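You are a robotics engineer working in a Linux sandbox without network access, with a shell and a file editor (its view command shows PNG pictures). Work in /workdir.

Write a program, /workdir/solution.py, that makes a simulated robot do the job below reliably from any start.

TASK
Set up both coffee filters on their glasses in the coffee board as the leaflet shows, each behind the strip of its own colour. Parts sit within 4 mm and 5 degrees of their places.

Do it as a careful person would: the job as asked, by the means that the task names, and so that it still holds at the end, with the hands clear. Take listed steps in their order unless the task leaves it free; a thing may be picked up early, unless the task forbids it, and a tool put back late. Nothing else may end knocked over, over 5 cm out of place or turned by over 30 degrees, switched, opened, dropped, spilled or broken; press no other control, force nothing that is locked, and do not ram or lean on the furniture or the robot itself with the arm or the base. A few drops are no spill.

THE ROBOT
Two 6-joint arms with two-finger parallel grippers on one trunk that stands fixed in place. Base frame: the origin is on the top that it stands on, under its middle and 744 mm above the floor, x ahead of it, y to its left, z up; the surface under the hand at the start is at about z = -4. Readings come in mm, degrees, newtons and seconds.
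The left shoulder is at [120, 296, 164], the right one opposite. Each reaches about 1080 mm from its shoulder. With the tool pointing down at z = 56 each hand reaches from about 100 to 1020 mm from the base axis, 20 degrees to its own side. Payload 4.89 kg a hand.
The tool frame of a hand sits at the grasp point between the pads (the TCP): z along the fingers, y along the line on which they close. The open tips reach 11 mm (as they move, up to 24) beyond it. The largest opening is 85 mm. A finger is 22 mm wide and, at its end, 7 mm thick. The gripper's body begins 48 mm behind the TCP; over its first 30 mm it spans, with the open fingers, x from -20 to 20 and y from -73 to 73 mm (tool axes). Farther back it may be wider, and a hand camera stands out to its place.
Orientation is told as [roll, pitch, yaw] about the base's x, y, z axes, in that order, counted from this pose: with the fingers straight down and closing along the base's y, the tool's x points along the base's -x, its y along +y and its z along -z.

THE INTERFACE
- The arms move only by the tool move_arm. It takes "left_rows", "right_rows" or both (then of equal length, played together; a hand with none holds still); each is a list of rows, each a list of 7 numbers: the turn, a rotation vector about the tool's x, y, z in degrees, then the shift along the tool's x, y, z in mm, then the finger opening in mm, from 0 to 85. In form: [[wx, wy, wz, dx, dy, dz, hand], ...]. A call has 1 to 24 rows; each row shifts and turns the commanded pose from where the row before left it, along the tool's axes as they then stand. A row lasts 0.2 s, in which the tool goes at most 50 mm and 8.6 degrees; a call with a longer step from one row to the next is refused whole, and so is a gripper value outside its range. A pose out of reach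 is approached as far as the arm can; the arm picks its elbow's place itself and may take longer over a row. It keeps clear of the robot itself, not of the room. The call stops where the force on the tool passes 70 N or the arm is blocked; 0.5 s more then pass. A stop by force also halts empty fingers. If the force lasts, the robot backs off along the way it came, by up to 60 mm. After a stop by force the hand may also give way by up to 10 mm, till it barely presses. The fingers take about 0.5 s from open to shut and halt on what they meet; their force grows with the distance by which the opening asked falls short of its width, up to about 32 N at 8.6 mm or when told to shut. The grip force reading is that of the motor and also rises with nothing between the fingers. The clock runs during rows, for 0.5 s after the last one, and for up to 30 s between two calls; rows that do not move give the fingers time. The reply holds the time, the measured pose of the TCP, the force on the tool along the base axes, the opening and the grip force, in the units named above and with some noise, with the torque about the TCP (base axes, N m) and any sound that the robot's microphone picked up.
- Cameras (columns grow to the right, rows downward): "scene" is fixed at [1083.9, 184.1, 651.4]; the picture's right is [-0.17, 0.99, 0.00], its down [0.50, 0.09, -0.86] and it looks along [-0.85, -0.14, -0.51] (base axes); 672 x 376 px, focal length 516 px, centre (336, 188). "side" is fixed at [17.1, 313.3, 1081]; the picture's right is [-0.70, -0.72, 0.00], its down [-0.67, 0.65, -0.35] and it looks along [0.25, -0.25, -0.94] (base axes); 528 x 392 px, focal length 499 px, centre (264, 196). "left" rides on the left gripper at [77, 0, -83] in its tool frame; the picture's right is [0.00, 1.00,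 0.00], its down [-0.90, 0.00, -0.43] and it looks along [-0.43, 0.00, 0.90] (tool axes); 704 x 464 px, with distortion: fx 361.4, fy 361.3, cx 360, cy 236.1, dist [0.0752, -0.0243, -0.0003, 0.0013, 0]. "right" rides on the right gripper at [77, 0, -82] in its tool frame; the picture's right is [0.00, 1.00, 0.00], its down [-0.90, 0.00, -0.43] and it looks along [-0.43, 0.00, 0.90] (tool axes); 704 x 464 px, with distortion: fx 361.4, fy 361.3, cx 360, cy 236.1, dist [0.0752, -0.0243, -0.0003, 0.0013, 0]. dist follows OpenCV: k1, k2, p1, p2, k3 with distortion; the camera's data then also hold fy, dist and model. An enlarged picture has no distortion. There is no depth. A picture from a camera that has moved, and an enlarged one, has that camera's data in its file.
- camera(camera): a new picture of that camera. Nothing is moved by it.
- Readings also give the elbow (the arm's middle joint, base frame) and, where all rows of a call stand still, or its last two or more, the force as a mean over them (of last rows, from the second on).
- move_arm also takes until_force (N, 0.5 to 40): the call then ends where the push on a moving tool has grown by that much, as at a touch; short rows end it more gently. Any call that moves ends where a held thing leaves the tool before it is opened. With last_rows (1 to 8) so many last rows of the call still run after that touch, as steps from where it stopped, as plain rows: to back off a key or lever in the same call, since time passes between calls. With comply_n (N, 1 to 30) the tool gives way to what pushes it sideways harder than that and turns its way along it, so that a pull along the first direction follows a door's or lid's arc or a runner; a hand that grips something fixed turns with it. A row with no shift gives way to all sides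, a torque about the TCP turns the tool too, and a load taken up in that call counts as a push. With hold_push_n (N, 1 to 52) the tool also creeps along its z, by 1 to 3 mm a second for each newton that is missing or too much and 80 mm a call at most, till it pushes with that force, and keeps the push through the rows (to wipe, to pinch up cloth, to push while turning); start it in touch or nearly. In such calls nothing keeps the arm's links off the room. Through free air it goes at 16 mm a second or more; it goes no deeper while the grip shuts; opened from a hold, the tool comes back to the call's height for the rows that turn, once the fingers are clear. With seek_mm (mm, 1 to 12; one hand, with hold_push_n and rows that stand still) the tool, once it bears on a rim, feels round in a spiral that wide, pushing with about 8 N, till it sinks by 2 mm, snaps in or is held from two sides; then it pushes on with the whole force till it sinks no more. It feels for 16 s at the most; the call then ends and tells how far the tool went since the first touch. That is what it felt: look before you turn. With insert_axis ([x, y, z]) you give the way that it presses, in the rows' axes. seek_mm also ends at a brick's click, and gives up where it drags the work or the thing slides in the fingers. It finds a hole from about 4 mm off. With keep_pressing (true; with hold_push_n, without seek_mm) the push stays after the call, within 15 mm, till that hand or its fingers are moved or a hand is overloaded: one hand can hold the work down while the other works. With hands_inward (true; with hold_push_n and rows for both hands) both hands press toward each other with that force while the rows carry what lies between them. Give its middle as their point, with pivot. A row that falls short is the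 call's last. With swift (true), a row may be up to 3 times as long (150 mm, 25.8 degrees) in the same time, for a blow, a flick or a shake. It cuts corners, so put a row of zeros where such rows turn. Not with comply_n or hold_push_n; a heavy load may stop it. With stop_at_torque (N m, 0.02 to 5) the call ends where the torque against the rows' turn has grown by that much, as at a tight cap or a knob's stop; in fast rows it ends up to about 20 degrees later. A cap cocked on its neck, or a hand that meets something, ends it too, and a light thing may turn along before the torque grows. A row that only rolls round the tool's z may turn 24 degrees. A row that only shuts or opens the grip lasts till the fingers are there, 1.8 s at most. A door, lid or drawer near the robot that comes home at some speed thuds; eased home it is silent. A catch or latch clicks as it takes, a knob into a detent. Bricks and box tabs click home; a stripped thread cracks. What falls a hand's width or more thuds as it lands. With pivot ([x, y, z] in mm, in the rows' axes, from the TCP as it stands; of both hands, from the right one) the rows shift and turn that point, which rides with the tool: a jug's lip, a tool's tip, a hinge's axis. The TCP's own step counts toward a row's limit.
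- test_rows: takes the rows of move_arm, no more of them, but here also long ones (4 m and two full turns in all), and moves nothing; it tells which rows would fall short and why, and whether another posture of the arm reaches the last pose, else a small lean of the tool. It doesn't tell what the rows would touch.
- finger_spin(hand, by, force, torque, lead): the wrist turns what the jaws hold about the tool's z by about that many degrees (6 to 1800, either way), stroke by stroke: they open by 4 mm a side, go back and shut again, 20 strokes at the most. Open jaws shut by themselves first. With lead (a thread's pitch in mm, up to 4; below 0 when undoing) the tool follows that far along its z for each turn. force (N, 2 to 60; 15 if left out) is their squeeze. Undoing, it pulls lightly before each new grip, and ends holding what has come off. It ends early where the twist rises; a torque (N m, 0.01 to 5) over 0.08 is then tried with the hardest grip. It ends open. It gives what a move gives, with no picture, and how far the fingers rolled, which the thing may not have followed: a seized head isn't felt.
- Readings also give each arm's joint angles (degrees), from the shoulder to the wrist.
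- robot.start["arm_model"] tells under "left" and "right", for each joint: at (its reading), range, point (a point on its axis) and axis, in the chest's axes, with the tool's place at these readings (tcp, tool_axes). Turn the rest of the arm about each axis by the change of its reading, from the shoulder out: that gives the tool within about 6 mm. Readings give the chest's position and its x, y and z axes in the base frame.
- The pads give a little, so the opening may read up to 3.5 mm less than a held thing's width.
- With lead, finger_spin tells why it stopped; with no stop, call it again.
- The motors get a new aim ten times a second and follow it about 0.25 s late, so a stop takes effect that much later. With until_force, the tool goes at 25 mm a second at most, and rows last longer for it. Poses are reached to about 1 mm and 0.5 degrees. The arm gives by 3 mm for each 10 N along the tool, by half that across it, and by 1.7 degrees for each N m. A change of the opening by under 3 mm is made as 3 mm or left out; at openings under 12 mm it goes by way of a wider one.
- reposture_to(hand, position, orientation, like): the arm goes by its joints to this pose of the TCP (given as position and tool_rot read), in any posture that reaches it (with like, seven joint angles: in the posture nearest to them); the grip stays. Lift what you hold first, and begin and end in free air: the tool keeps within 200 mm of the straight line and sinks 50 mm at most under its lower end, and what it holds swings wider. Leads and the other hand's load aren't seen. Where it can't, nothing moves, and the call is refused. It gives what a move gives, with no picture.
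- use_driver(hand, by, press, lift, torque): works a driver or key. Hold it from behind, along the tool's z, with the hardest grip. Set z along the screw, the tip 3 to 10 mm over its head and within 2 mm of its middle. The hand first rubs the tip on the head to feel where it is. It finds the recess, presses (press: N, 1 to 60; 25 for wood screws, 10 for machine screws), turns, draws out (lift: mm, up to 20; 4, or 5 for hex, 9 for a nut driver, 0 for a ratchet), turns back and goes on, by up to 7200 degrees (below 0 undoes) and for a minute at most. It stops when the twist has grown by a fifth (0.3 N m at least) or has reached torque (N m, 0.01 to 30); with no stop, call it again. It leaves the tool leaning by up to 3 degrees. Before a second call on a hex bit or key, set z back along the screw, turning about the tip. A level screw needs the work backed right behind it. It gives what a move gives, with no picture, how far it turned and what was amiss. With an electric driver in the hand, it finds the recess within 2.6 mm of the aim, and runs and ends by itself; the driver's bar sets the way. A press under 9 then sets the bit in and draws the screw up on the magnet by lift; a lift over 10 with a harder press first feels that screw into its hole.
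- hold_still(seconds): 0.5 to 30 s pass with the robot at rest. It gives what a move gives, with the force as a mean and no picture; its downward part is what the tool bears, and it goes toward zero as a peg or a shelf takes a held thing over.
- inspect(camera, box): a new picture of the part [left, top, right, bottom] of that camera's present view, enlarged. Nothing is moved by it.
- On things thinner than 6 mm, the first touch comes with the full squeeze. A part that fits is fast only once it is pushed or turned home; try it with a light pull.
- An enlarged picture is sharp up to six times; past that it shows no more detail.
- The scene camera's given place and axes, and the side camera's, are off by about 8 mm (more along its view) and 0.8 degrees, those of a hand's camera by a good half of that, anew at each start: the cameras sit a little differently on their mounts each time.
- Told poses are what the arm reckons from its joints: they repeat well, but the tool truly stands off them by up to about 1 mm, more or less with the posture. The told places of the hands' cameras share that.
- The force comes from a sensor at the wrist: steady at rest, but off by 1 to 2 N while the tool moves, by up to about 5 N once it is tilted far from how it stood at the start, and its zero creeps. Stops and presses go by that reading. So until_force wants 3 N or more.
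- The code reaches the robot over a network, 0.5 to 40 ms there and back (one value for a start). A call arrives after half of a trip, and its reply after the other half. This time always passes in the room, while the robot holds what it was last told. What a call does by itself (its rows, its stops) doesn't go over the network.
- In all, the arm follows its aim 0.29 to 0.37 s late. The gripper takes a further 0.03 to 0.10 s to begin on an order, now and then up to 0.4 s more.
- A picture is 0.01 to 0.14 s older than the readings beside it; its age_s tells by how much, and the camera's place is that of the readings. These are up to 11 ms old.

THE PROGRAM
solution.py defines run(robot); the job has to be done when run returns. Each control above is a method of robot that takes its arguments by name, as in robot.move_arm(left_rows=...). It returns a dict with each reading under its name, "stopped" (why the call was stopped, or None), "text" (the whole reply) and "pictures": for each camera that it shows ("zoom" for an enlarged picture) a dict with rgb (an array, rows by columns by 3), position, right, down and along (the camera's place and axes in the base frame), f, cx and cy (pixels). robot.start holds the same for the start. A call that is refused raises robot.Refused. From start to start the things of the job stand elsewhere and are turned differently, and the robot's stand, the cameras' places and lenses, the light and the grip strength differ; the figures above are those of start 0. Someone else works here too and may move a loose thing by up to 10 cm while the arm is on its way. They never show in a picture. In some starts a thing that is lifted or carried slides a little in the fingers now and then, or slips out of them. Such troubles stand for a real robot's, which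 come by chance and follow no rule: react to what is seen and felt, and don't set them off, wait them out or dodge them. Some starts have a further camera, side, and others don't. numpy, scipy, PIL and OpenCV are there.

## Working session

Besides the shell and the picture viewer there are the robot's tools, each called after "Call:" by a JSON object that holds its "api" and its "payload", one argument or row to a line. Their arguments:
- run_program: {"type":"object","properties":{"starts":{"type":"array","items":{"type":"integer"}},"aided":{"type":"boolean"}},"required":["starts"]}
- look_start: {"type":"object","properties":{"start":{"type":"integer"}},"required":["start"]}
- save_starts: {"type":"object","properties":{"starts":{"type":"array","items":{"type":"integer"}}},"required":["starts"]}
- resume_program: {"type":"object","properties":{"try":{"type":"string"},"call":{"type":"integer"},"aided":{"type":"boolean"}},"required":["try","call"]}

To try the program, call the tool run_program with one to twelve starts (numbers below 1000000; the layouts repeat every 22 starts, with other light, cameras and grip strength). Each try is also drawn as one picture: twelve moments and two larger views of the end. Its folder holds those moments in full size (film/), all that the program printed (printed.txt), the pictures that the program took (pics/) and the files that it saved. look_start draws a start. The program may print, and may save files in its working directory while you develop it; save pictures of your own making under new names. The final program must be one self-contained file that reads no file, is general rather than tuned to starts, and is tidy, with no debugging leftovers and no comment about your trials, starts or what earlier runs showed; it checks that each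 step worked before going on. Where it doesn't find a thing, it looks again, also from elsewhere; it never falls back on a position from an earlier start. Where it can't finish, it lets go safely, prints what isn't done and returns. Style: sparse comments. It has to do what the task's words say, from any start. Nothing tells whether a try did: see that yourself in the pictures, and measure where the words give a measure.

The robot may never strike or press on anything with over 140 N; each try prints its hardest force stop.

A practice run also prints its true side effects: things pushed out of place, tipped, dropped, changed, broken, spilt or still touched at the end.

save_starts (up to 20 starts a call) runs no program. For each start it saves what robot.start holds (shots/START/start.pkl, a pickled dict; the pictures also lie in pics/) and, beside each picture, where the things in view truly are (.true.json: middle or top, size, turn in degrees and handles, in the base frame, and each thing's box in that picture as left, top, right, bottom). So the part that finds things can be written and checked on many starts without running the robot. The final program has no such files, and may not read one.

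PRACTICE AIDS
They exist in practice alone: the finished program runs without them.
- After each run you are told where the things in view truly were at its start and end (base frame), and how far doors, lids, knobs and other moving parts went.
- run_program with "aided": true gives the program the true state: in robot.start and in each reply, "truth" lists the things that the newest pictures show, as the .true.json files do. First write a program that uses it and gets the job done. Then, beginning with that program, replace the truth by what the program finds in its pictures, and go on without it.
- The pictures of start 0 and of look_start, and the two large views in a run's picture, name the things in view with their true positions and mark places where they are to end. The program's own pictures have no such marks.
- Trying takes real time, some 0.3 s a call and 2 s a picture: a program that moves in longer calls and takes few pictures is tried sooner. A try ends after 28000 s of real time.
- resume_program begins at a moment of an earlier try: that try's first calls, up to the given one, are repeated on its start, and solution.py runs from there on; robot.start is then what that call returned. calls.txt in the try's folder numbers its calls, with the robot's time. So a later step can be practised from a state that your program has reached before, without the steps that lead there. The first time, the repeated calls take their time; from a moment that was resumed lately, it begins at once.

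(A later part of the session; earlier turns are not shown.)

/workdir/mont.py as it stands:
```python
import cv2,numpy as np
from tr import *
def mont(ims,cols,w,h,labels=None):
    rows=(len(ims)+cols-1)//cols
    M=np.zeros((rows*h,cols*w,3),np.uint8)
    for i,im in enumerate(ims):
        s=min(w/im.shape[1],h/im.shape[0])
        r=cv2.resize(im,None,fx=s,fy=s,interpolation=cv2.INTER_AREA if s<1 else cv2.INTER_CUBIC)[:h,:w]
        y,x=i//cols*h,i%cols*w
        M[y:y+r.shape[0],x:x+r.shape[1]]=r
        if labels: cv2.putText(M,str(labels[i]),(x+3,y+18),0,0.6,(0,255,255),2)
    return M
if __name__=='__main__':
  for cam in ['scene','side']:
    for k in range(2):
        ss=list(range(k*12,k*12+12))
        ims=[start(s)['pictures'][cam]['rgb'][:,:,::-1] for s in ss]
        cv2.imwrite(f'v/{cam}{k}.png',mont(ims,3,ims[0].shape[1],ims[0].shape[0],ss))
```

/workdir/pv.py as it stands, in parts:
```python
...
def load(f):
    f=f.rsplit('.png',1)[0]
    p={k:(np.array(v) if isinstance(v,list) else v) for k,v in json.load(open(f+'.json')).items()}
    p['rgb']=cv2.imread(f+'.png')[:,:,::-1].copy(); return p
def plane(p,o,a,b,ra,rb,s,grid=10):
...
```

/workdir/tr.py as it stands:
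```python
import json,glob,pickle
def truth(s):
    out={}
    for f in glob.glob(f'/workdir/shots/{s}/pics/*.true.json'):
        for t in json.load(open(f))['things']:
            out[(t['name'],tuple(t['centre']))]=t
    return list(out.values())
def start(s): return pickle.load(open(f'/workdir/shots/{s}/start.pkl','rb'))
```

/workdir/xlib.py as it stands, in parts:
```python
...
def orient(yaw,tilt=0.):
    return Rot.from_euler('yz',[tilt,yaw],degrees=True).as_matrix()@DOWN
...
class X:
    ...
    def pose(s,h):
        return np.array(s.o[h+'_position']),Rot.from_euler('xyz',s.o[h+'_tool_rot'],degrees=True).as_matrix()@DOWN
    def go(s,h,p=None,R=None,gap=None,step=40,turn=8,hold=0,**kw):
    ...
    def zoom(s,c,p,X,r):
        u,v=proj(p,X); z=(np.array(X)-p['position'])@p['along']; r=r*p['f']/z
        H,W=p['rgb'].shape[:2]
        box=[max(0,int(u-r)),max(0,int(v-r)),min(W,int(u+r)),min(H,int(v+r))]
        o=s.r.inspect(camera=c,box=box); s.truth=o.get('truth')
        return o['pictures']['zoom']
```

```bash
cd /workdir; cut -c1-330 runs/008_start15/printed.txt | head -80; python3 -c "
from mont import *
import glob
fs=sorted(glob.glob(f'runs/008_start15/pics/*left.png'))[1:]
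cv2.imwrite(f'v/z.png',mont([cv2.imread(f) for f in fs],6,333,220))
"
```

```text
right -> [ 400. -250.  400.] at [399.5, -249.8, 399.7] [0.4, -0.1, -0.1] F [0.0, 0.3, 0.4] gap 85.1 0.1 t 1.9  
right -> [ 330. -300.  400.] at [330.2, -300.3, 400.5] [0.0, 0.2, 90.1] F [0.5, 0.1, 0.3] gap 85.1 0.1 t 5.0  
right -> [ 330. -280.  350.] at [330.3, -279.5, 350.2] [-0.4, -64.5, 90.3] F [0.8, -0.3, 0.9] gap 85.1 0.2 t 7.4  
left -> [330. 200. 300.] at [328.7, 200.1, 299.7] [0.1, -0.1, 0.1] F [0.1, 0.1, 0.3] gap 85.1 0.0 t 9.5  
left -> [253. 118. 260.] at [284.0, 148.9, 274.0] [0.8, -0.1, 0.7] F [0.2, -0.2, -0.1] gap 85.1 0.1 t 11.1 stopped in row 3 (left hand): the arm was blocked; the commanded pose is now the measured one ['the left forearm leant on something, up to 89 N', 'hardest press of base, trunk or arm so far: 74 N', 'stops so far: 1', 'stopp
left -> [253. 118. 102.] at [283.6, 147.9, 267.1] [0.7, -0.2, 0.6] F [0.0, 0.0, 0.2] gap 85.1 0.1 t 12.0 stopped in row 2 (left hand): the arm was blocked; the commanded pose is now the measured one ['the left forearm leant on something, up to 58 N', 'hardest press of base, trunk or arm so far: 74 N', 'stops so far: 2', 'stopped
left -> [253. 118.  97.] at [283.1, 134.7, 260.3] [0.8, -0.2, 0.6] F [0.1, 0.2, -0.1] gap 85.1 0.1 t 13.6 stopped in row 2 (left hand): the arm was blocked; the commanded pose is now the measured one ['the left forearm leant on something, up to 28 N', 'hardest press of base, trunk or arm so far: 74 N', 'stops so far: 3', 'stoppe
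left -> [253.  118.   64.3] at [253.3, 117.7, 63.7] [0.1, -0.2, 0.2] F [0.2, -0.7, 0.0] gap 85.1 0.1 t 22.3  ['hardest press of base, trunk or arm so far: 74 N', 'stops so far: 3']
left -> [253.3 117.7  63.7] at [253.3, 117.8, 64.2] [-0.1, 0.2, 0.2] F [0.0, -0.2, 0.1] gap 57.2 21.9 t 24.2  ['hardest press of base, trunk or arm so far: 74 N', 'stops so far: 3']
   TRUTH [([253.0, 118.0, 35.0], 0, [-3.0, 72.0]), ([399.0, -252.0, 35.0], 0, [-3.0, 72.0])]
left -> [253. 118. 260.] at [254.3, 106.2, 187.2] [-0.4, -0.4, -0.2] F [0.0, 0.0, -1.5] gap 57.2 27.1 t 26.5 stopped in row 5 (left hand): the arm was blocked (forearm on something outside); the commanded pose is now the measured one ['the left forearm leant on something, up to 35 N', 'hardest press of base, trunk or arm so far:
left -> [330.    0.  274.8] at [330.2, -0.6, 275.2] [-0.1, -0.1, 90.1] F [-0.4, 0.3, -1.5] gap 57.2 27.1 t 29.6  ['hardest press of base, trunk or arm so far: 74 N', 'stops so far: 4']
   TRUTH [([329.0, 0.0, 246.0], 0, [208.0, 283.0]), ([399.0, -252.0, 35.0], 0, [-3.0, 72.0])]
left -> [352.2  10.6 144.3] at [351.4, 10.5, 144.5] [0.0, 0.2, -0.1] F [-0.2, -0.6, -0.8] gap 57.2 27.4 t 32.7  ['hardest press of base, trunk or arm so far: 74 N', 'stops so far: 4']
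left -> [292.2  10.6 134.3] at [292.7, 10.6, 133.7] [-0.3, -0.3, 0.0] F [0.4, -0.7, -1.2] gap 57.2 27.4 t 34.2  ['hardest press of base, trunk or arm so far: 74 N', 'stops so far: 4']
left -> [292.2  10.6  99.3] at [291.7, 11.1, 99.8] [0.2, -0.1, 0.0] F [0.1, -0.5, -1.2] gap 57.2 27.1 t 35.5  ['hardest press of base, trunk or arm so far: 74 N', 'stops so far: 4']
   TRUTH [([291.0, 11.0, 70.0], 0, [33.0, 108.0]), ([399.0, -252.0, 35.0], 0, [-3.0, 72.0])]
left -> [292.2  10.6  62.3] at [291.6, 10.9, 76.2] [0.1, 0.3, 0.0] F [-0.1, -0.3, 0.9] gap 57.2 27.8 t 38.1 stopped in row 11 (left hand): the force on the tool changed by as much as was asked; the commanded pose now lies on the row's line, as far along as the tool got ['hardest press of base, trunk or arm so far: 74 N', 'stops 
   foot height 11.865399781161486
   TRUTH [([291.0, 11.0, 47.0], 0, [9.0, 85.0]), ([399.0, -252.0, 35.0], 0, [-3.0, 72.0])]
left -> [291.6  10.9  76.2] at [291.6, 10.9, 76.2] [0.0, 0.3, 0.0] F [0.2, -0.4, 0.3] gap 66.1 0.0 t 39.8  ['hardest press of base, trunk or arm so far: 74 N', 'stops so far: 4']
left -> [292.2  10.6 260. ] at [291.9, 11.3, 260.1] [0.1, -0.3, 0.0] F [0.0, 0.1, -0.7] gap 66.1 0.0 t 42.5  ['hardest press of base, trunk or arm so far: 74 N', 'stops so far: 4']
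   TRUTH [([291.0, 11.0, 47.0], 0, [9.0, 84.0]), ([399.0, -252.0, 35.0], 0, [-3.0, 72.0])]
left -> [266. 219. 260.] at [277.9, 130.6, 258.9] [-0.5, 0.3, 0.0] F [0.3, -0.5, 0.1] gap 85.1 0.2 t 44.1 stopped in row 6 (left hand): the arm was blocked; the commanded pose is now the measured one ['the left forearm leant on something, up to 58 N', 'hardest press of base, trunk or arm so far: 74 N', 'stops so far: 5', 'stoppe
left -> [266. 219.  48.] at [265.2, 219.3, 48.8] [0.1, 0.1, 0.0] F [0.2, -0.4, 0.1] gap 85.1 0.0 t 46.3  ['the left forearm leant on something, up to 28 N', 'hardest press of base, trunk or arm so far: 74 N', 'stops so far: 5']
left -> [266. 219.  43.] at [266.5, 218.8, 43.0] [0.1, 0.1, 0.0] F [-0.4, -0.3, -0.1] gap 85.1 0.1 t 47.6  ['hardest press of base, trunk or arm so far: 74 N', 'stops so far: 5']
left -> [266.  219.   13.9] at [265.9, 219.3, 14.1] [0.0, -0.2, 0.0] F [0.8, -0.2, 0.2] gap 85.1 0.1 t 49.5  ['hardest press of base, trunk or arm so far: 74 N', 'stops so far: 5']
left -> [265.9 219.3  14.1] at [265.9, 219.3, 14.1] [0.0, -0.2, 0.0] F [0.6, -0.6, 0.6] gap 79.6 22.3 t 51.1  ['hardest press of base, trunk or arm so far: 74 N', 'stops so far: 5']
   TRUTH [([266.0, 219.0, 8.0], 0, [-3.0, 18.0])]
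left -> [266. 219. 260.] at [266.0, 219.6, 259.0] [0.0, -0.1, 0.0] F [0.2, 0.3, -0.7] gap 79.6 22.2 t 53.2  ['hardest press of base, trunk or arm so far: 74 N', 'stops so far: 5']
left -> [330.    0.  251.4] at [275.3, 190.9, 258.8] [0.5, 0.2, 12.6] F [0.1, -0.4, -0.4] gap 79.6 22.8 t 54.4 stopped in row 4 (left hand): the arm was blocked (forearm on something outside); the commanded pose is now the measured one ['the left forearm leant on something, up to 39 N', 'hardest press of base, trunk or arm so fa
   TRUTH [([275.0, 191.0, 252.0], 1, [241.0, 264.0])]
left -> [352.2  10.6 160.9] at [276.9, 186.9, 257.1] [0.1, 0.2, 12.4] F [0.3, -0.4, -0.4] gap 79.6 22.3 t 55.3 stopped in row 2 (left hand): the arm was blocked; the commanded pose is now the measured one ['the left forearm leant on something, up to 31 N', 'hardest press of base, trunk or arm so far: 74 N', 'stops so far: 7', 's
left -> [292.2  10.6 150.9] at [291.8, 10.4, 149.7] [0.3, -0.1, -0.2] F [-0.1, 0.1, -0.6] gap 79.6 22.2 t 57.6  ['the left forearm leant on something, up to 27 N', 'hardest press of base, trunk or arm so far: 74 N', 'stops so far: 7']
left -> [292.2  10.6 115.9] at [292.2, 10.6, 116.2] [-0.1, -0.2, 0.3] F [-0.1, -0.1, 0.3] gap 79.6 22.7 t 58.9  ['hardest press of base, trunk or arm so far: 74 N', 'stops so far: 7']
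   TRUTH [([292.0, 11.0, 110.0], 0, [100.0, 121.0])]
left -> [292.2  10.6  78.9] at [292.6, 10.7, 91.9] [-0.2, 0.3, -0.2] F [-0.4, -0.2, 0.5] gap 79.6 22.3 t 61.6 stopped in row 11 (left hand): the force on the tool changed by as much as was asked; the commanded pose now lies on the row's line, as far along as the tool got ['hardest press of base, trunk or arm so far: 74 N', 'stop
   foot height 78.03750170905116
   TRUTH [([292.0, 11.0, 86.0], 0, [75.0, 96.0])]
left -> [292.6  10.7  91.9] at [292.6, 10.7, 91.9] [-0.2, 0.3, -0.2] F [0.0, -0.4, 0.1] gap 85.1 0.1 t 63.2  ['hardest press of base, trunk or arm so far: 74 N', 'stops so far: 7']
left -> [292.2  10.6 260. ] at [292.2, 10.7, 260.4] [0.1, -0.3, 0.3] F [0.2, -0.2, -1.0] gap 85.1 0.1 t 65.7  ['hardest press of base, trunk or arm so far: 74 N', 'stops so far: 7']
   TRUTH [([292.0, 11.0, 86.0], 0, [75.0, 96.0])]
left -> [137.  12. 260.] at [152.6, 12.0, 259.2] [0.1, -0.2, 81.5] F [0.3, -0.1, -0.2] gap 80.5 0.1 t 68.8 stopped in row 12 (left hand): the arm was blocked; the commanded pose is now the measured one ['the left forearm leant on something, up to 58 N', 'hardest press of base, trunk or arm so far: 74 N', 'stops so far: 8', 'stop
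left -> [137.  12.  82.] at [137.8, 11.7, 83.2] [0.0, 0.2, 89.7] F [-0.1, -0.7, 0.6] gap 80.5 0.1 t 70.8  ['the left forearm leant on something, up to 9 N', 'hardest press of base, trunk or arm so far: 74 N', 'stops so far: 8']
left -> [137.  12.  77.] at [136.7, 11.9, 76.8] [0.0, 0.2, 90.2] F [0.0, 0.0, 0.1] gap 80.5 0.1 t 72.1  ['hardest press of base, trunk or arm so far: 74 N', 'stops so far: 8']
left -> [137.  12.  49.] at [136.6, 12.1, 49.0] [0.2, -0.3, 90.2] F [0.3, -0.5, -0.2] gap 80.5 0.0 t 73.9  ['hardest press of base, trunk or arm so far: 74 N', 'stops so far: 8']
left -> [136.6  12.1  49. ] at [136.6, 12.1, 49.0] [0.2, -0.3, 89.7] F [0.1, 0.0, -0.2] gap 53.6 22.0 t 75.8  ['hardest press of base, trunk or arm so far: 74 N', 'stops so far: 8']
   TRUTH [([136.0, 12.0, 25.0], 0, [-3.0, 52.0])]
left -> [137.  12. 260.] at [137.8, 0.4, 239.6] [0.1, -0.2, 90.2] F [-0.1, 0.6, 0.0] gap 53.6 22.0 t 78.6 stopped in row 6 (left hand): the arm was blocked (forearm on something outside); the commanded pose is now the measured one ['the left forearm leant on something, up to 58 N', 'hardest press of base, trunk or arm so far: 74
left -> [330.    0.  269.5] at [329.6, 0.4, 270.1] [0.1, -0.1, 90.2] F [-0.4, -0.1, -0.9] gap 53.6 21.5 t 80.3  ['hardest press of base, trunk or arm so far: 74 N', 'stops so far: 9']
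   TRUTH [([329.0, 0.0, 246.0], 0, [218.0, 273.0])]
left -> [352.2  10.6 206. ] at [353.1, 10.0, 206.2] [0.0, -0.1, -0.1] F [-0.2, 0.4, -0.9] gap 53.6 22.6 t 83.4  ['hardest press of base, trunk or arm so far: 74 N', 'stops so far: 9']
left -> [292.2  10.6 196. ] at [291.4, 10.8, 196.1] [0.0, -0.1, -0.1] F [0.3, 0.2, -0.3] gap 53.6 22.0 t 84.9  ['hardest press of base, trunk or arm so far: 74 N', 'stops so far: 9']
left -> [292.2  10.6 161. ] at [291.7, 10.8, 160.8] [0.0, -0.1, -0.1] F [0.6, -0.4, -0.7] gap 53.6 22.1 t 86.1  ['hardest press of base, trunk or arm so far: 74 N', 'stops so far: 9']
   TRUTH [([290.0, 11.0, 136.0], 0, [109.0, 164.0])]
left -> [292.2  10.6 124. ] at [292.3, 10.6, 139.0] [0.0, -0.1, -0.1] F [0.4, -0.9, 0.9] gap 53.6 22.0 t 88.7 stopped in row 10 (left hand): the force on the tool changed by as much as was asked; the commanded pose now lies on the row's line, as far along as the tool got ['hardest press of base, trunk or arm so far: 74 N', 'stop
   foot height 90.02119630353153
   TRUTH [([291.0, 11.0, 115.0], 0, [87.0, 142.0])]
left -> [292.3  10.6 139. ] at [292.4, 10.6, 139.0] [-0.2, 0.4, -0.1] F [0.1, -0.4, 0.4] gap 63.5 0.1 t 90.4  ['hardest press of base, trunk or arm so far: 74 N', 'stops so far: 9']
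left -> [292.2  10.6 260. ] at [291.7, 11.1, 260.3] [-0.1, -0.2, -0.1] F [-0.3, -0.5, -0.4] gap 63.5 0.1 t 92.4  ['hardest press of base, trunk or arm so far: 74 N', 'stops so far: 9']
   TRUTH [([291.0, 11.0, 115.0], 0, [87.0, 142.0])]
left -> [410. 100. 260.] at [409.5, 100.5, 260.2] [-0.1, -0.1, 0.4] F [-0.1, 0.2, 0.3] gap 40.3 0.1 t 93.9  ['hardest press of base, trunk or arm so far: 74 N', 'stops so far: 9']
left -> [410. 100.  59.] at [409.5, 101.0, 59.5] [0.3, -0.1, -0.1] F [0.4, 0.5, 0.5] gap 40.3 0.0 t 96.2  ['hardest press of base, trunk or arm so far: 74 N', 'stops so far: 9']
left -> [410. 100.  54.] at [409.9, 99.8, 53.7] [0.2, 0.4, -0.1] F [0.1, 0.2, 0.2] gap 40.3 0.0 t 97.5  ['hardest press of base, trunk or arm so far: 74 N', 'stops so far: 9']
left -> [410.  100.   41.3] at [410.3, 100.1, 41.4] [-0.1, -0.2, -0.1] F [-0.4, -0.5, 0.1] gap 40.3 0.0 t 98.7  ['hardest press of base, trunk or arm so far: 74 N', 'stops so far: 9']
left -> [410.3 100.1  41.4] at [410.3, 100.1, 41.5] [-0.2, -0.2, -0.1] F [0.2, -0.3, 0.1] gap 11.5 25.9 t 100.3  ['hardest press of base, trunk or arm so far: 74 N', 'stops so far: 9']
   TRUTH [([410.0, 100.0, 13.0], 0, [-3.0, 29.0])]
left -> [410. 100. 260.] at [410.1, 100.2, 260.3] [0.0, 0.1, 0.4] F [0.4, -0.1, -0.7] gap 11.5 26.2 t 102.2  ['hardest press of base, trunk or arm so far: 74 N', 'stops so far: 9']
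left -> [330.    0.  273.3] at [329.4, 0.4, 273.2] [-0.2, 0.1, 89.8] F [0.6, 0.4, -0.9] gap 11.5 26.3 t 105.3  ['hardest press of base, trunk or arm so far: 74 N', 'stops so far: 9']
   TRUTH [([329.0, 0.0, 245.0], 0, [229.0, 261.0])]
left -> [352.2  10.6 211.3] at [352.6, 10.1, 210.7] [0.0, 0.0, 0.3] F [-0.2, -0.3, -0.4] gap 11.5 25.5 t 108.4  ['hardest press of base, trunk or arm so far: 74 N', 'stops so far: 9']
left -> [292.2  10.6 201.3] at [292.3, 10.8, 200.7] [0.0, 0.0, -0.2] F [0.7, 0.0, -0.3] gap 11.5 26.1 t 109.9  ['hardest press of base, trunk or arm so far: 74 N', 'stops so far: 9']
left -> [292.2  10.6 191.3] at [291.9, 10.7, 191.6] [0.0, 0.0, -0.2] F [1.2, -0.2, 0.0] gap 11.5 25.5 t 111.2  ['hardest press of base, trunk or arm so far: 74 N', 'stops so far: 9']
   TRUTH [([291.0, 11.0, 163.0], 0, [147.0, 179.0])]
left -> [292.2  10.6 129.3] at [291.9, 10.6, 149.6] [0.0, 0.0, 0.1] F [0.4, -0.2, 1.4] gap 11.5 25.5 t 115.0 stopped in row 16 (left hand): the force on the tool changed by as much as was asked; the commanded pose now lies on the row's line, as far along as the tool got ['hardest press of base, trunk or arm so far: 74 N', 'stops
   foot height 108.3007874069992
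   TRUTH [([291.0, 11.0, 121.0], 0, [105.0, 137.0])]
left -> [291.9  10.6 149.6] at [291.9, 10.6, 149.4] [0.0, 0.0, 0.1] F [0.2, -0.2, -0.4] gap 19.6 0.1 t 116.7  ['hardest press of base, trunk or arm so far: 74 N', 'stops so far: 9']
left -> [292.2  10.6 260. ] at [292.4, 11.1, 259.7] [0.0, 0.0, 0.1] F [0.4, -0.4, -1.4] gap 19.6 0.1 t 118.5  ['hardest press of base, trunk or arm so far: 74 N', 'stops so far: 9']
   TRUTH [([292.0, 11.0, 231.0], 0, [215.0, 248.0])]
```

View /workdir/v/z.png

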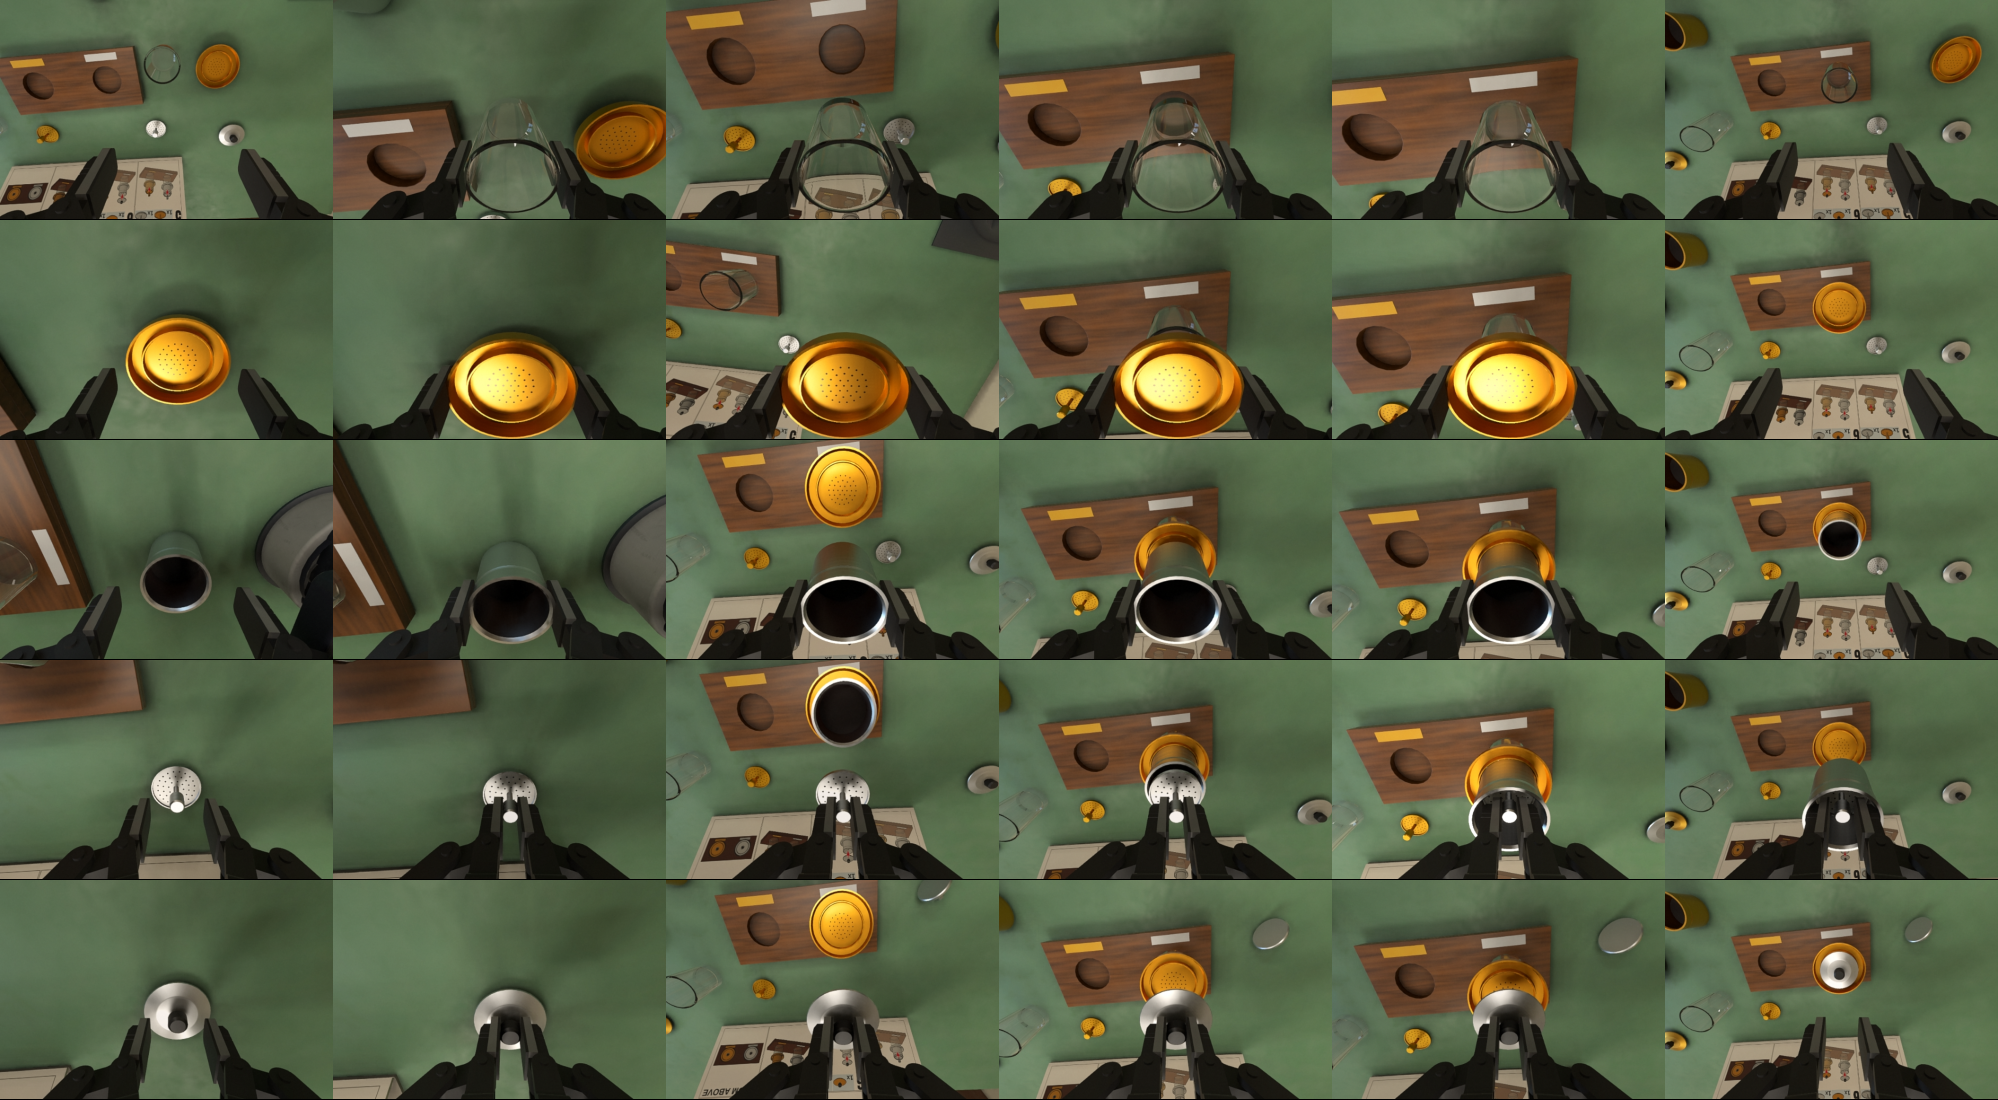

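View /workdir/runs/008_start15/film.png

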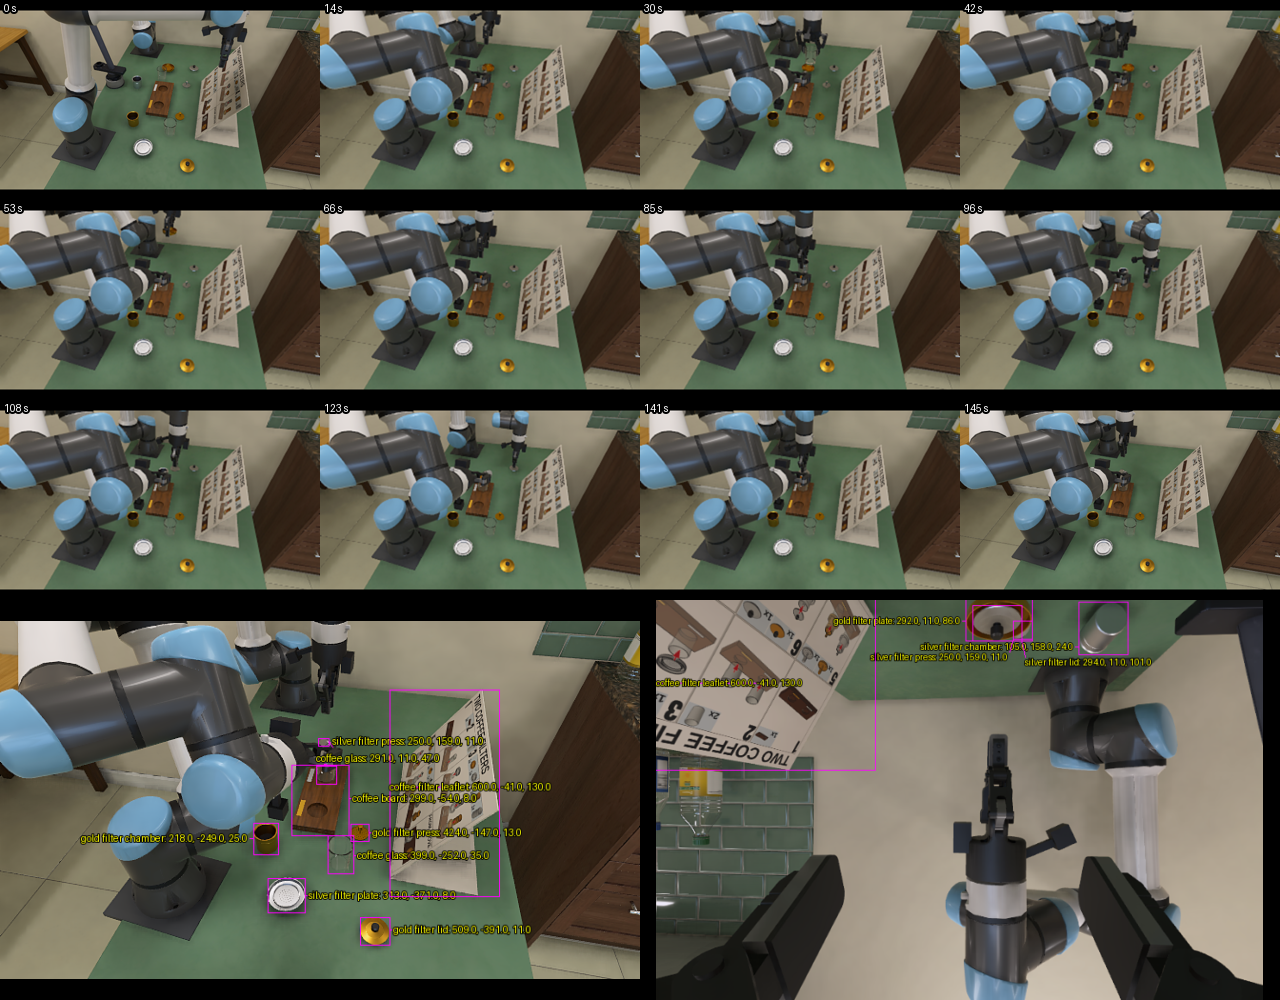

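```bash
cd /workdir; python3 -c "
from pv import *
import glob
fs=sorted(glob.glob(f'runs/008_start15/pics/*zoom.png'))
ims=[plane(load(f),[330,0,245],[1,0,0],[0,0,1],(-50,50),(-50,50),7,5) for f in [fs[0],fs[2],fs[3],fs[4]]]
cv2.imwrite('v/a.png',np.vstack([np.hstack(ims[:2]),np.hstack(ims[2:])]))
from tr import *
ims=[]
for s in (15,6,8,19,11,18):
  for c in ('scene','side','left'):
    ims.append(plane(start(s)['pictures'][c],[0,0,-4],[0,-1,0],[1,0,0],(-1000,1000),(-600,1000),0.33,200))
from mont import mont
cv2.imwrite('v/b.png',mont(ims[:9],3,660,528))
cv2.imwrite('v/c.png',mont(ims[9:],3,660,528))
"
```

```text
(no output)
```

View /workdir/v/a.png

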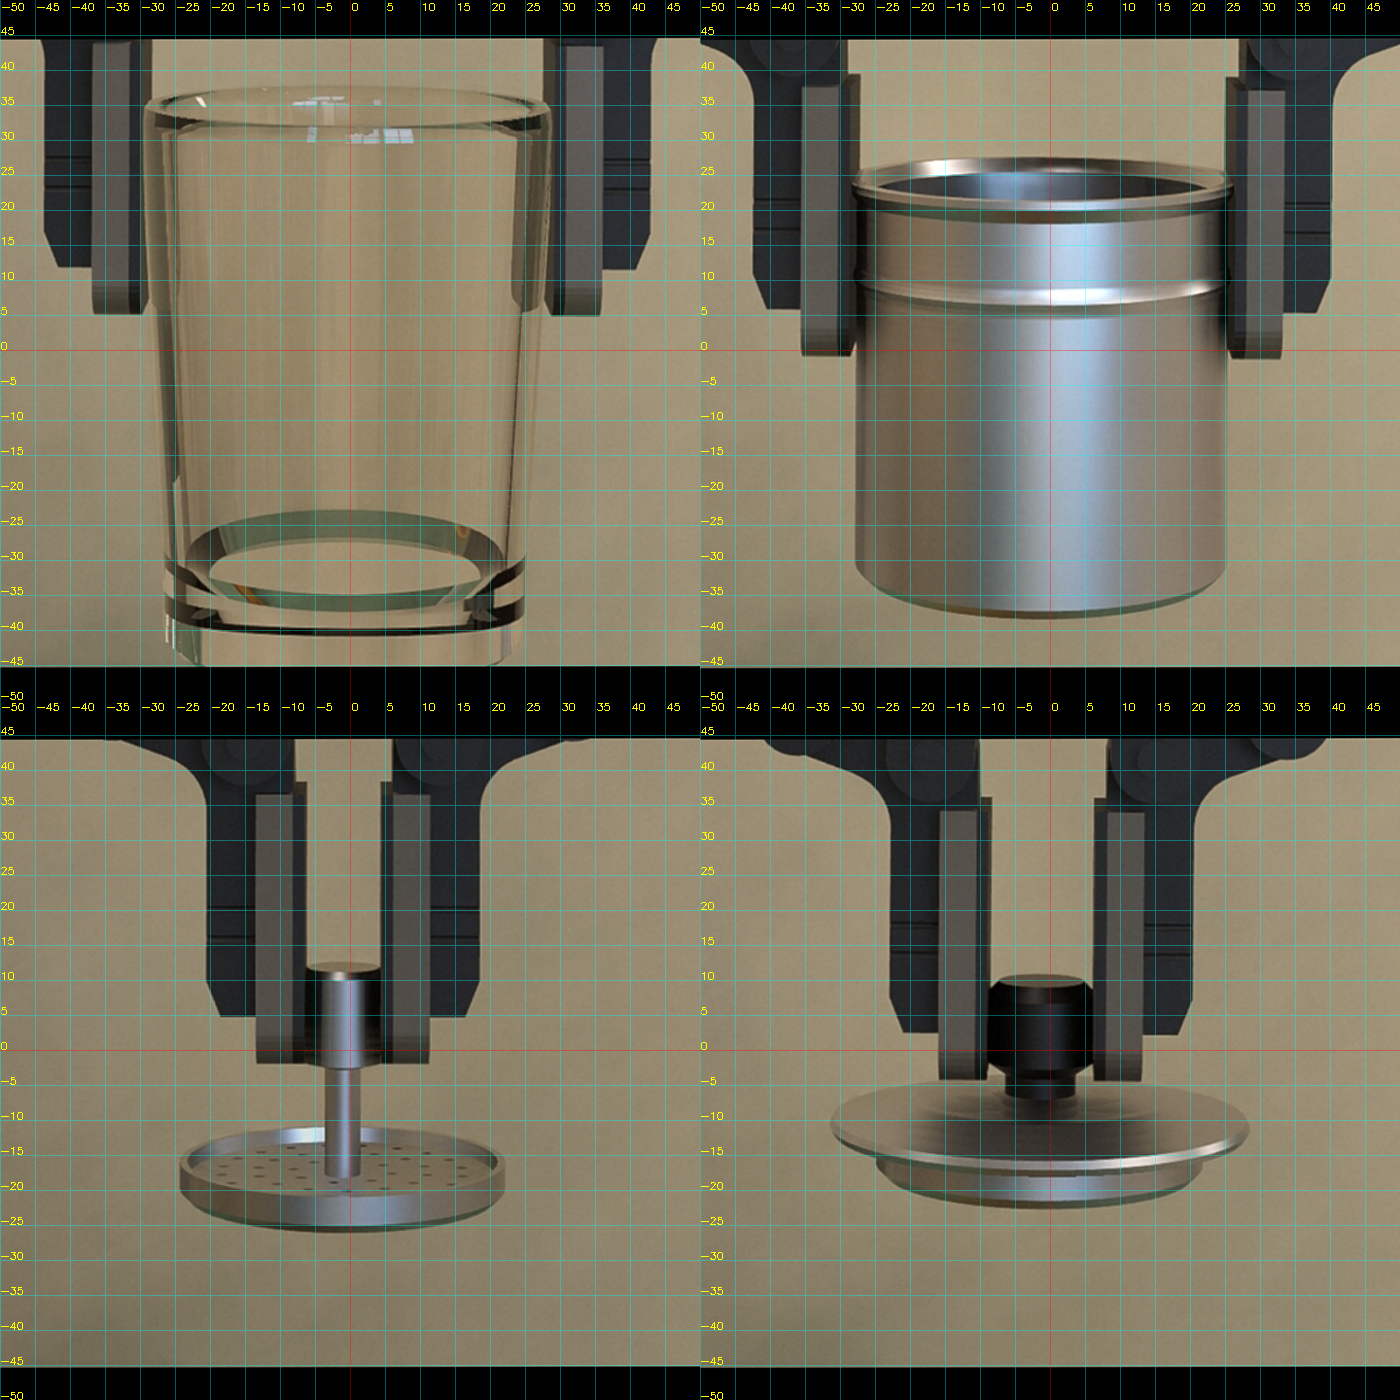

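View /workdir/v/b.png

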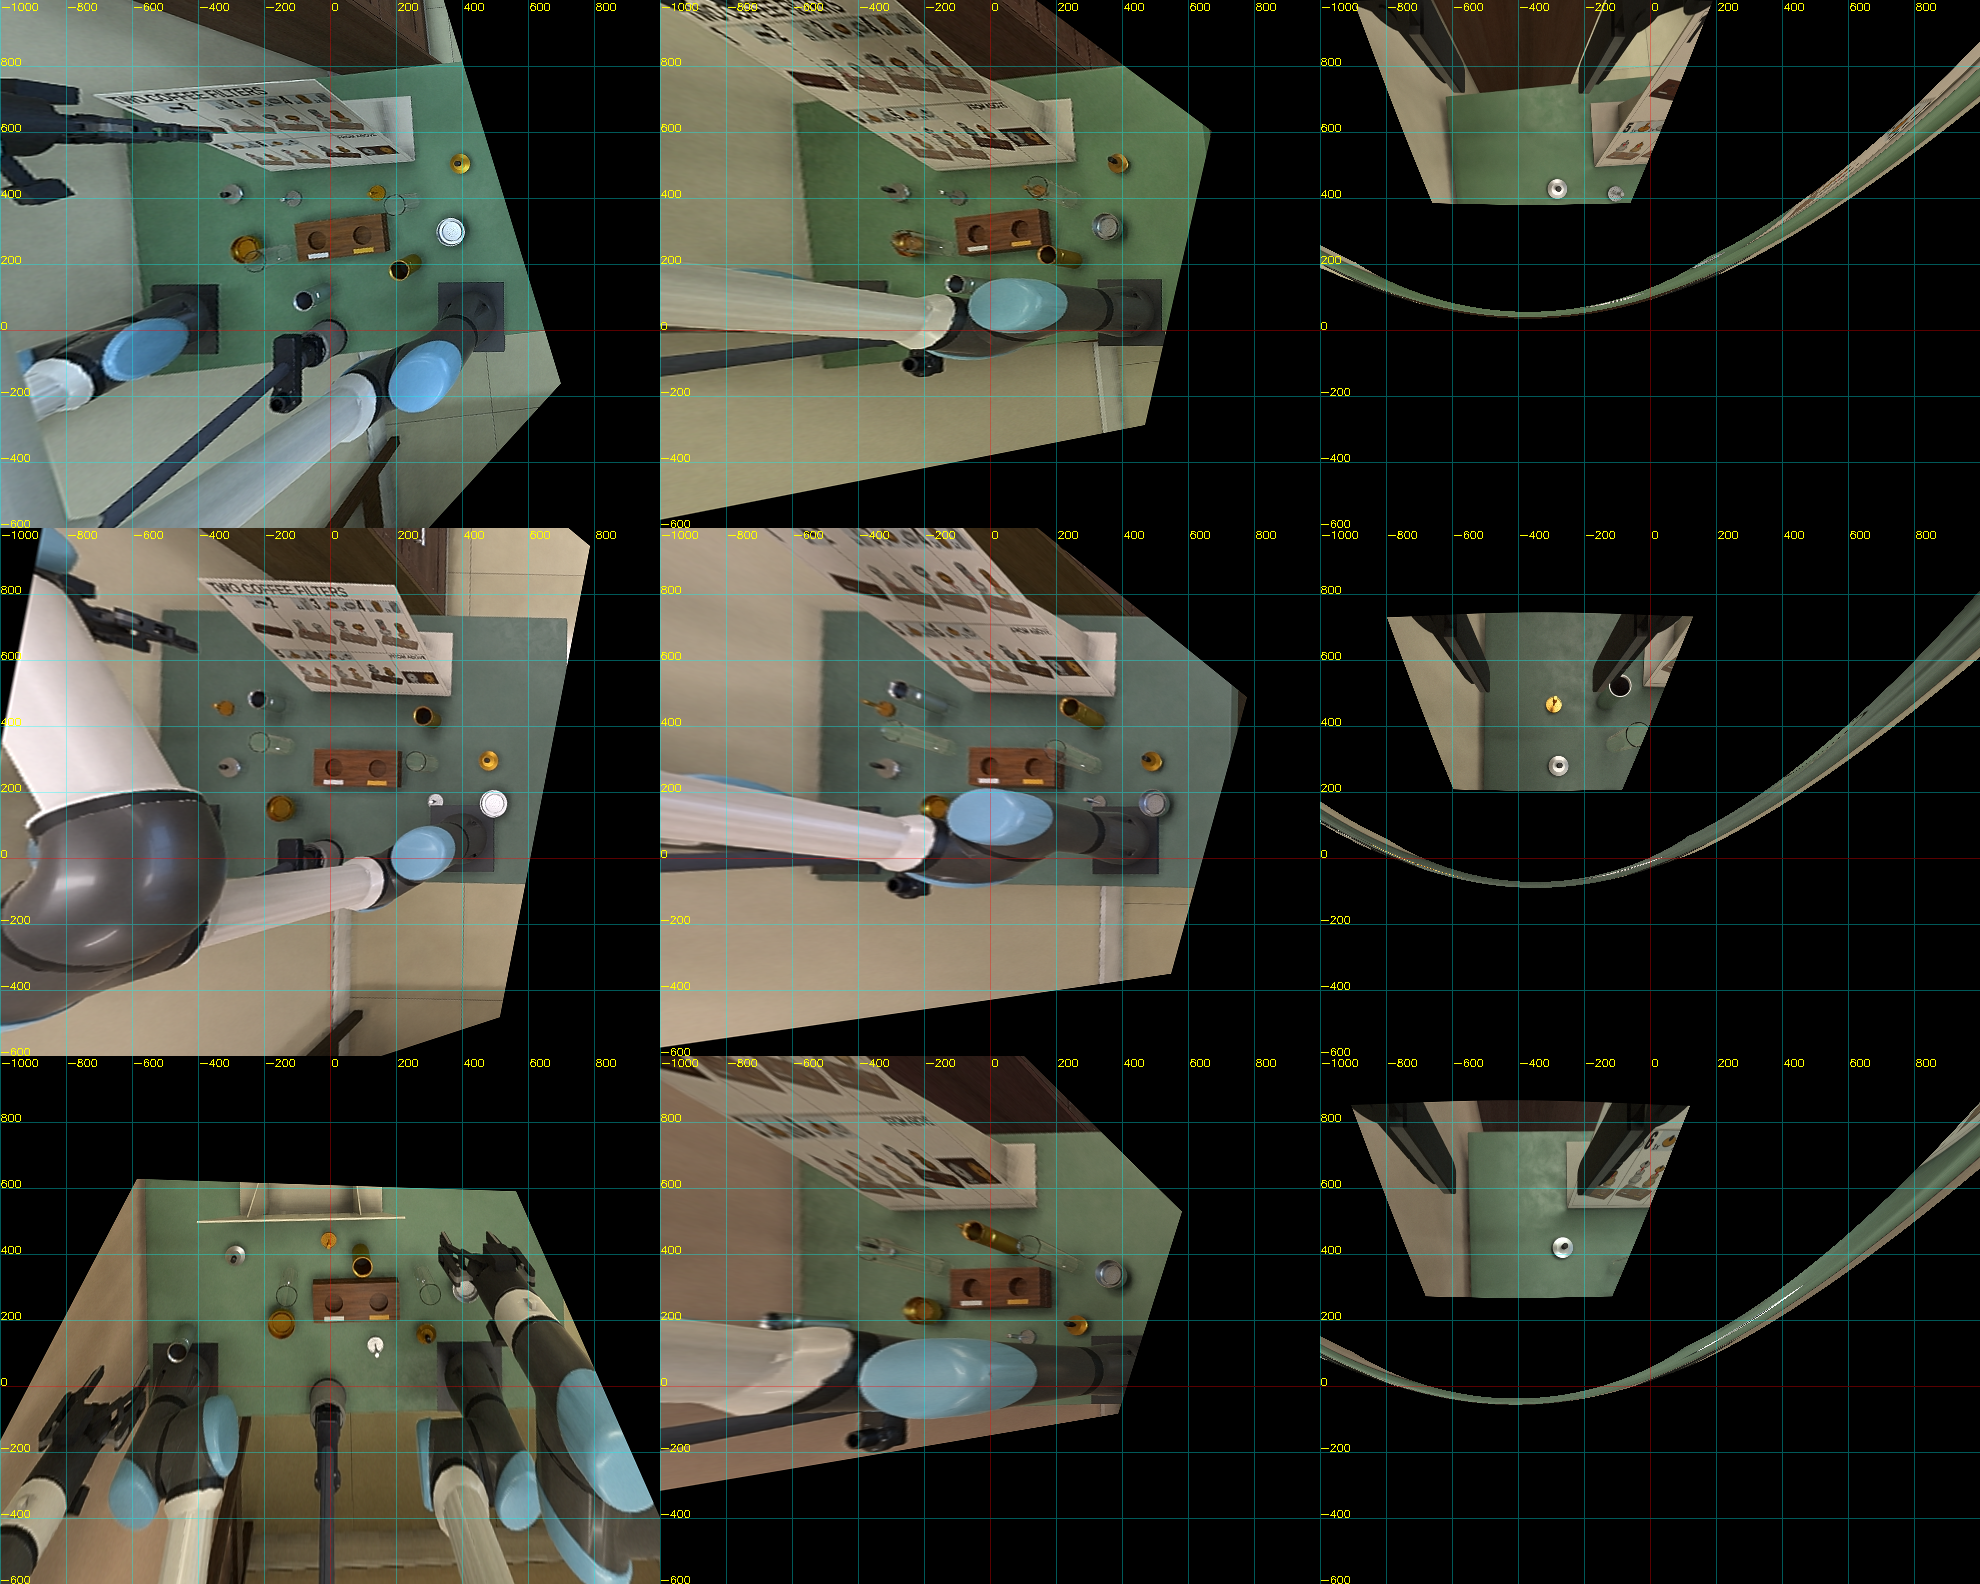

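```bash
cd /workdir; mkdir -p src; cat > kin0.py <<'E'
UP = np.array([0.0, 0.0, 1.0])
def tool_axes(poses):
    yaw, tilt = np.radians(poses[..., 3]), np.radians(poses[..., 4])
    cy, sy, ct, st = np.cos(yaw), np.sin(yaw), np.cos(tilt), np.sin(tilt)
    x = np.stack([-ct * cy, -ct * sy, st], -1)
    y = np.stack([-sy, cy, 0 * cy], -1)
    z = np.stack([-st * cy, -st * sy, -ct], -1)
    return np.stack([x, y, z], -1)
def ik(side,poses,flip=1):
    base=np.array([60,420*side,164.])
    R=tool_axes(poses); z=R[...,2]
    W=poses[:,:3]-242*z
    d=W-base; D=np.hypot(d[:,0],d[:,1])
    phi=np.arctan2(d[:,1],d[:,0])+side*np.arcsin(np.clip(134/D,-1,1))
    h=np.stack([np.cos(phi),np.sin(phi),0*phi],-1); m=side*np.cross(h,UP)
    w=np.cross(m,z)*side*flip; s6=np.linalg.norm(w,axis=1); w/=s6[:,None]
    W1=W-100*w
    r=((W1-base)*h).sum(1); e=W1[:,2]-base[2]; L=np.hypot(r,e)
    q4=np.pi-np.arccos(np.clip((425**2+392**2-L*L)/(2*425*392),-1,1))
    q2=np.arctan2(r,e)-np.arccos(np.clip((425**2+L*L-392**2)/(2*425*L),-1,1))
    u=h*np.sin(q2)[:,None]+UP*np.cos(q2)[:,None]
    a=np.arctan2((w*h).sum(1),w[:,2])
    q5=(np.degrees(q2+q4-a)+90+76)%360-76
    q6=np.degrees(np.arccos((m*z).sum(1)))*flip
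    q7=side*np.degrees(np.arctan2(-(R[...,1]*w).sum(1),-(R[...,0]*w).sum(1)))
    q1=(np.degrees(-side*phi)+180)%360-180
    q=np.stack([q1,np.degrees(q2),0*q2,np.degrees(q4),q5,q6,q7],-1)
    E=base+425*u
    B=base+0*E
    caps={'base':(B-UP*164,B-UP*100,75),'sh':(B-UP*100,B+UP*20,60),'ua0':(B+38*m,B+158*m,60),'ua':(B+138*m,B+138*m+400*u,50),
      'el':(E+27*m,E+147*m,55),'fa':(E+7*m,W1-127*m,38),'w1':(W1-147*m,W1-7*m,40),'w2':(W1-10*w,W1+110*w,40),'w3':(W-20*z,W+60*z,40),'gr':(W+100*z,W+150*z,40),
      'cam':(poses[:,:3]+R@[40,0,-112],poses[:,:3]+R@[84,0,-95],22),'box':(poses[:,:3]+R@[-44,0,-100],poses[:,:3]+R@[-44,0,-85],20),
      'kn':(poses[:,:3]+R@[0,-55,-60],poses[:,:3]+R@[0,55,-60],22),'f1':(poses[:,:3]+R@[0,-55,-50],poses[:,:3]+R@[0,-48,0],13),'f2':(poses[:,:3]+R@[0,55,-50],poses[:,:3]+R@[0,48,0],13)}
    return q,caps,D,L
E
cat > e3.py <<'E'
def run(robot):
    x=X(robot); rng=np.random.default_rng(0)
    x.go('right',[400,-200,350])
    for ps in ([400,-200,350,40,20],[380,-250,320,-70,-25],[400,-200,350,0,0]):
        o=x.go('right',ps[:3],orient(*ps[3:]),hold=2); print(o['right_joint angles'],ik(-1,np.array([ps],float))[0].round(1))
    for ps in ([420,380,350,40,20],[420,400,350,0,0]):
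        o=x.go('left',ps[:3],orient(*ps[3:]),hold=2); print(o['left_joint angles'],ik(1,np.array([ps],float))[0].round(1))
    p0,R0=x.pose('right'); out=[]; t0=time.time()
    for i in range(600):
        k=i%3
        c=[(60,-420),(0,0),(60,420)][k]
        ang=np.radians(rng.uniform(*[(-90,150),(-170,60),(-90,10)][k])); D=rng.uniform(*[(120,260),(80,180),(120,280)][k])
        yaw=rng.uniform(-130,150); tilt=rng.choice([0,0,15,-15,30,-30]) if k==0 else 0
        p=np.array([c[0]+D*np.cos(ang),c[1]+D*np.sin(ang),rng.uniform(15,70)])
        far=p+(150 if k<2 else 100)*np.array([np.cos(ang),np.sin(ang),0])
        mid=np.array([60+380*np.cos(ang/2),-420+380*np.sin(ang/2),200]) if k==0 else np.array([300,-200,200])
        R=orient(yaw,tilt)
        rows=[[*Rot.from_matrix(R0.T@R).as_rotvec(degrees=True),*(R0.T@(mid-p0)),85],[0,0,0,*(R.T@(far-mid)),85]]+[[0,0,0,*(R.T@(p-far)/20),85]]*20
        o=robot.test_rows(right_rows=[[float(v) for v in r] for r in rows])
        out.append((k,far,p,yaw,tilt,o['text']))
        if time.time()-t0>400: break
    print('time',time.time()-t0,len(out))
    pickle.dump(out,open('probe.pkl','wb'))
E
cat xlib.py kin0.py e3.py > solution.py
```

```text
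(no output)
```

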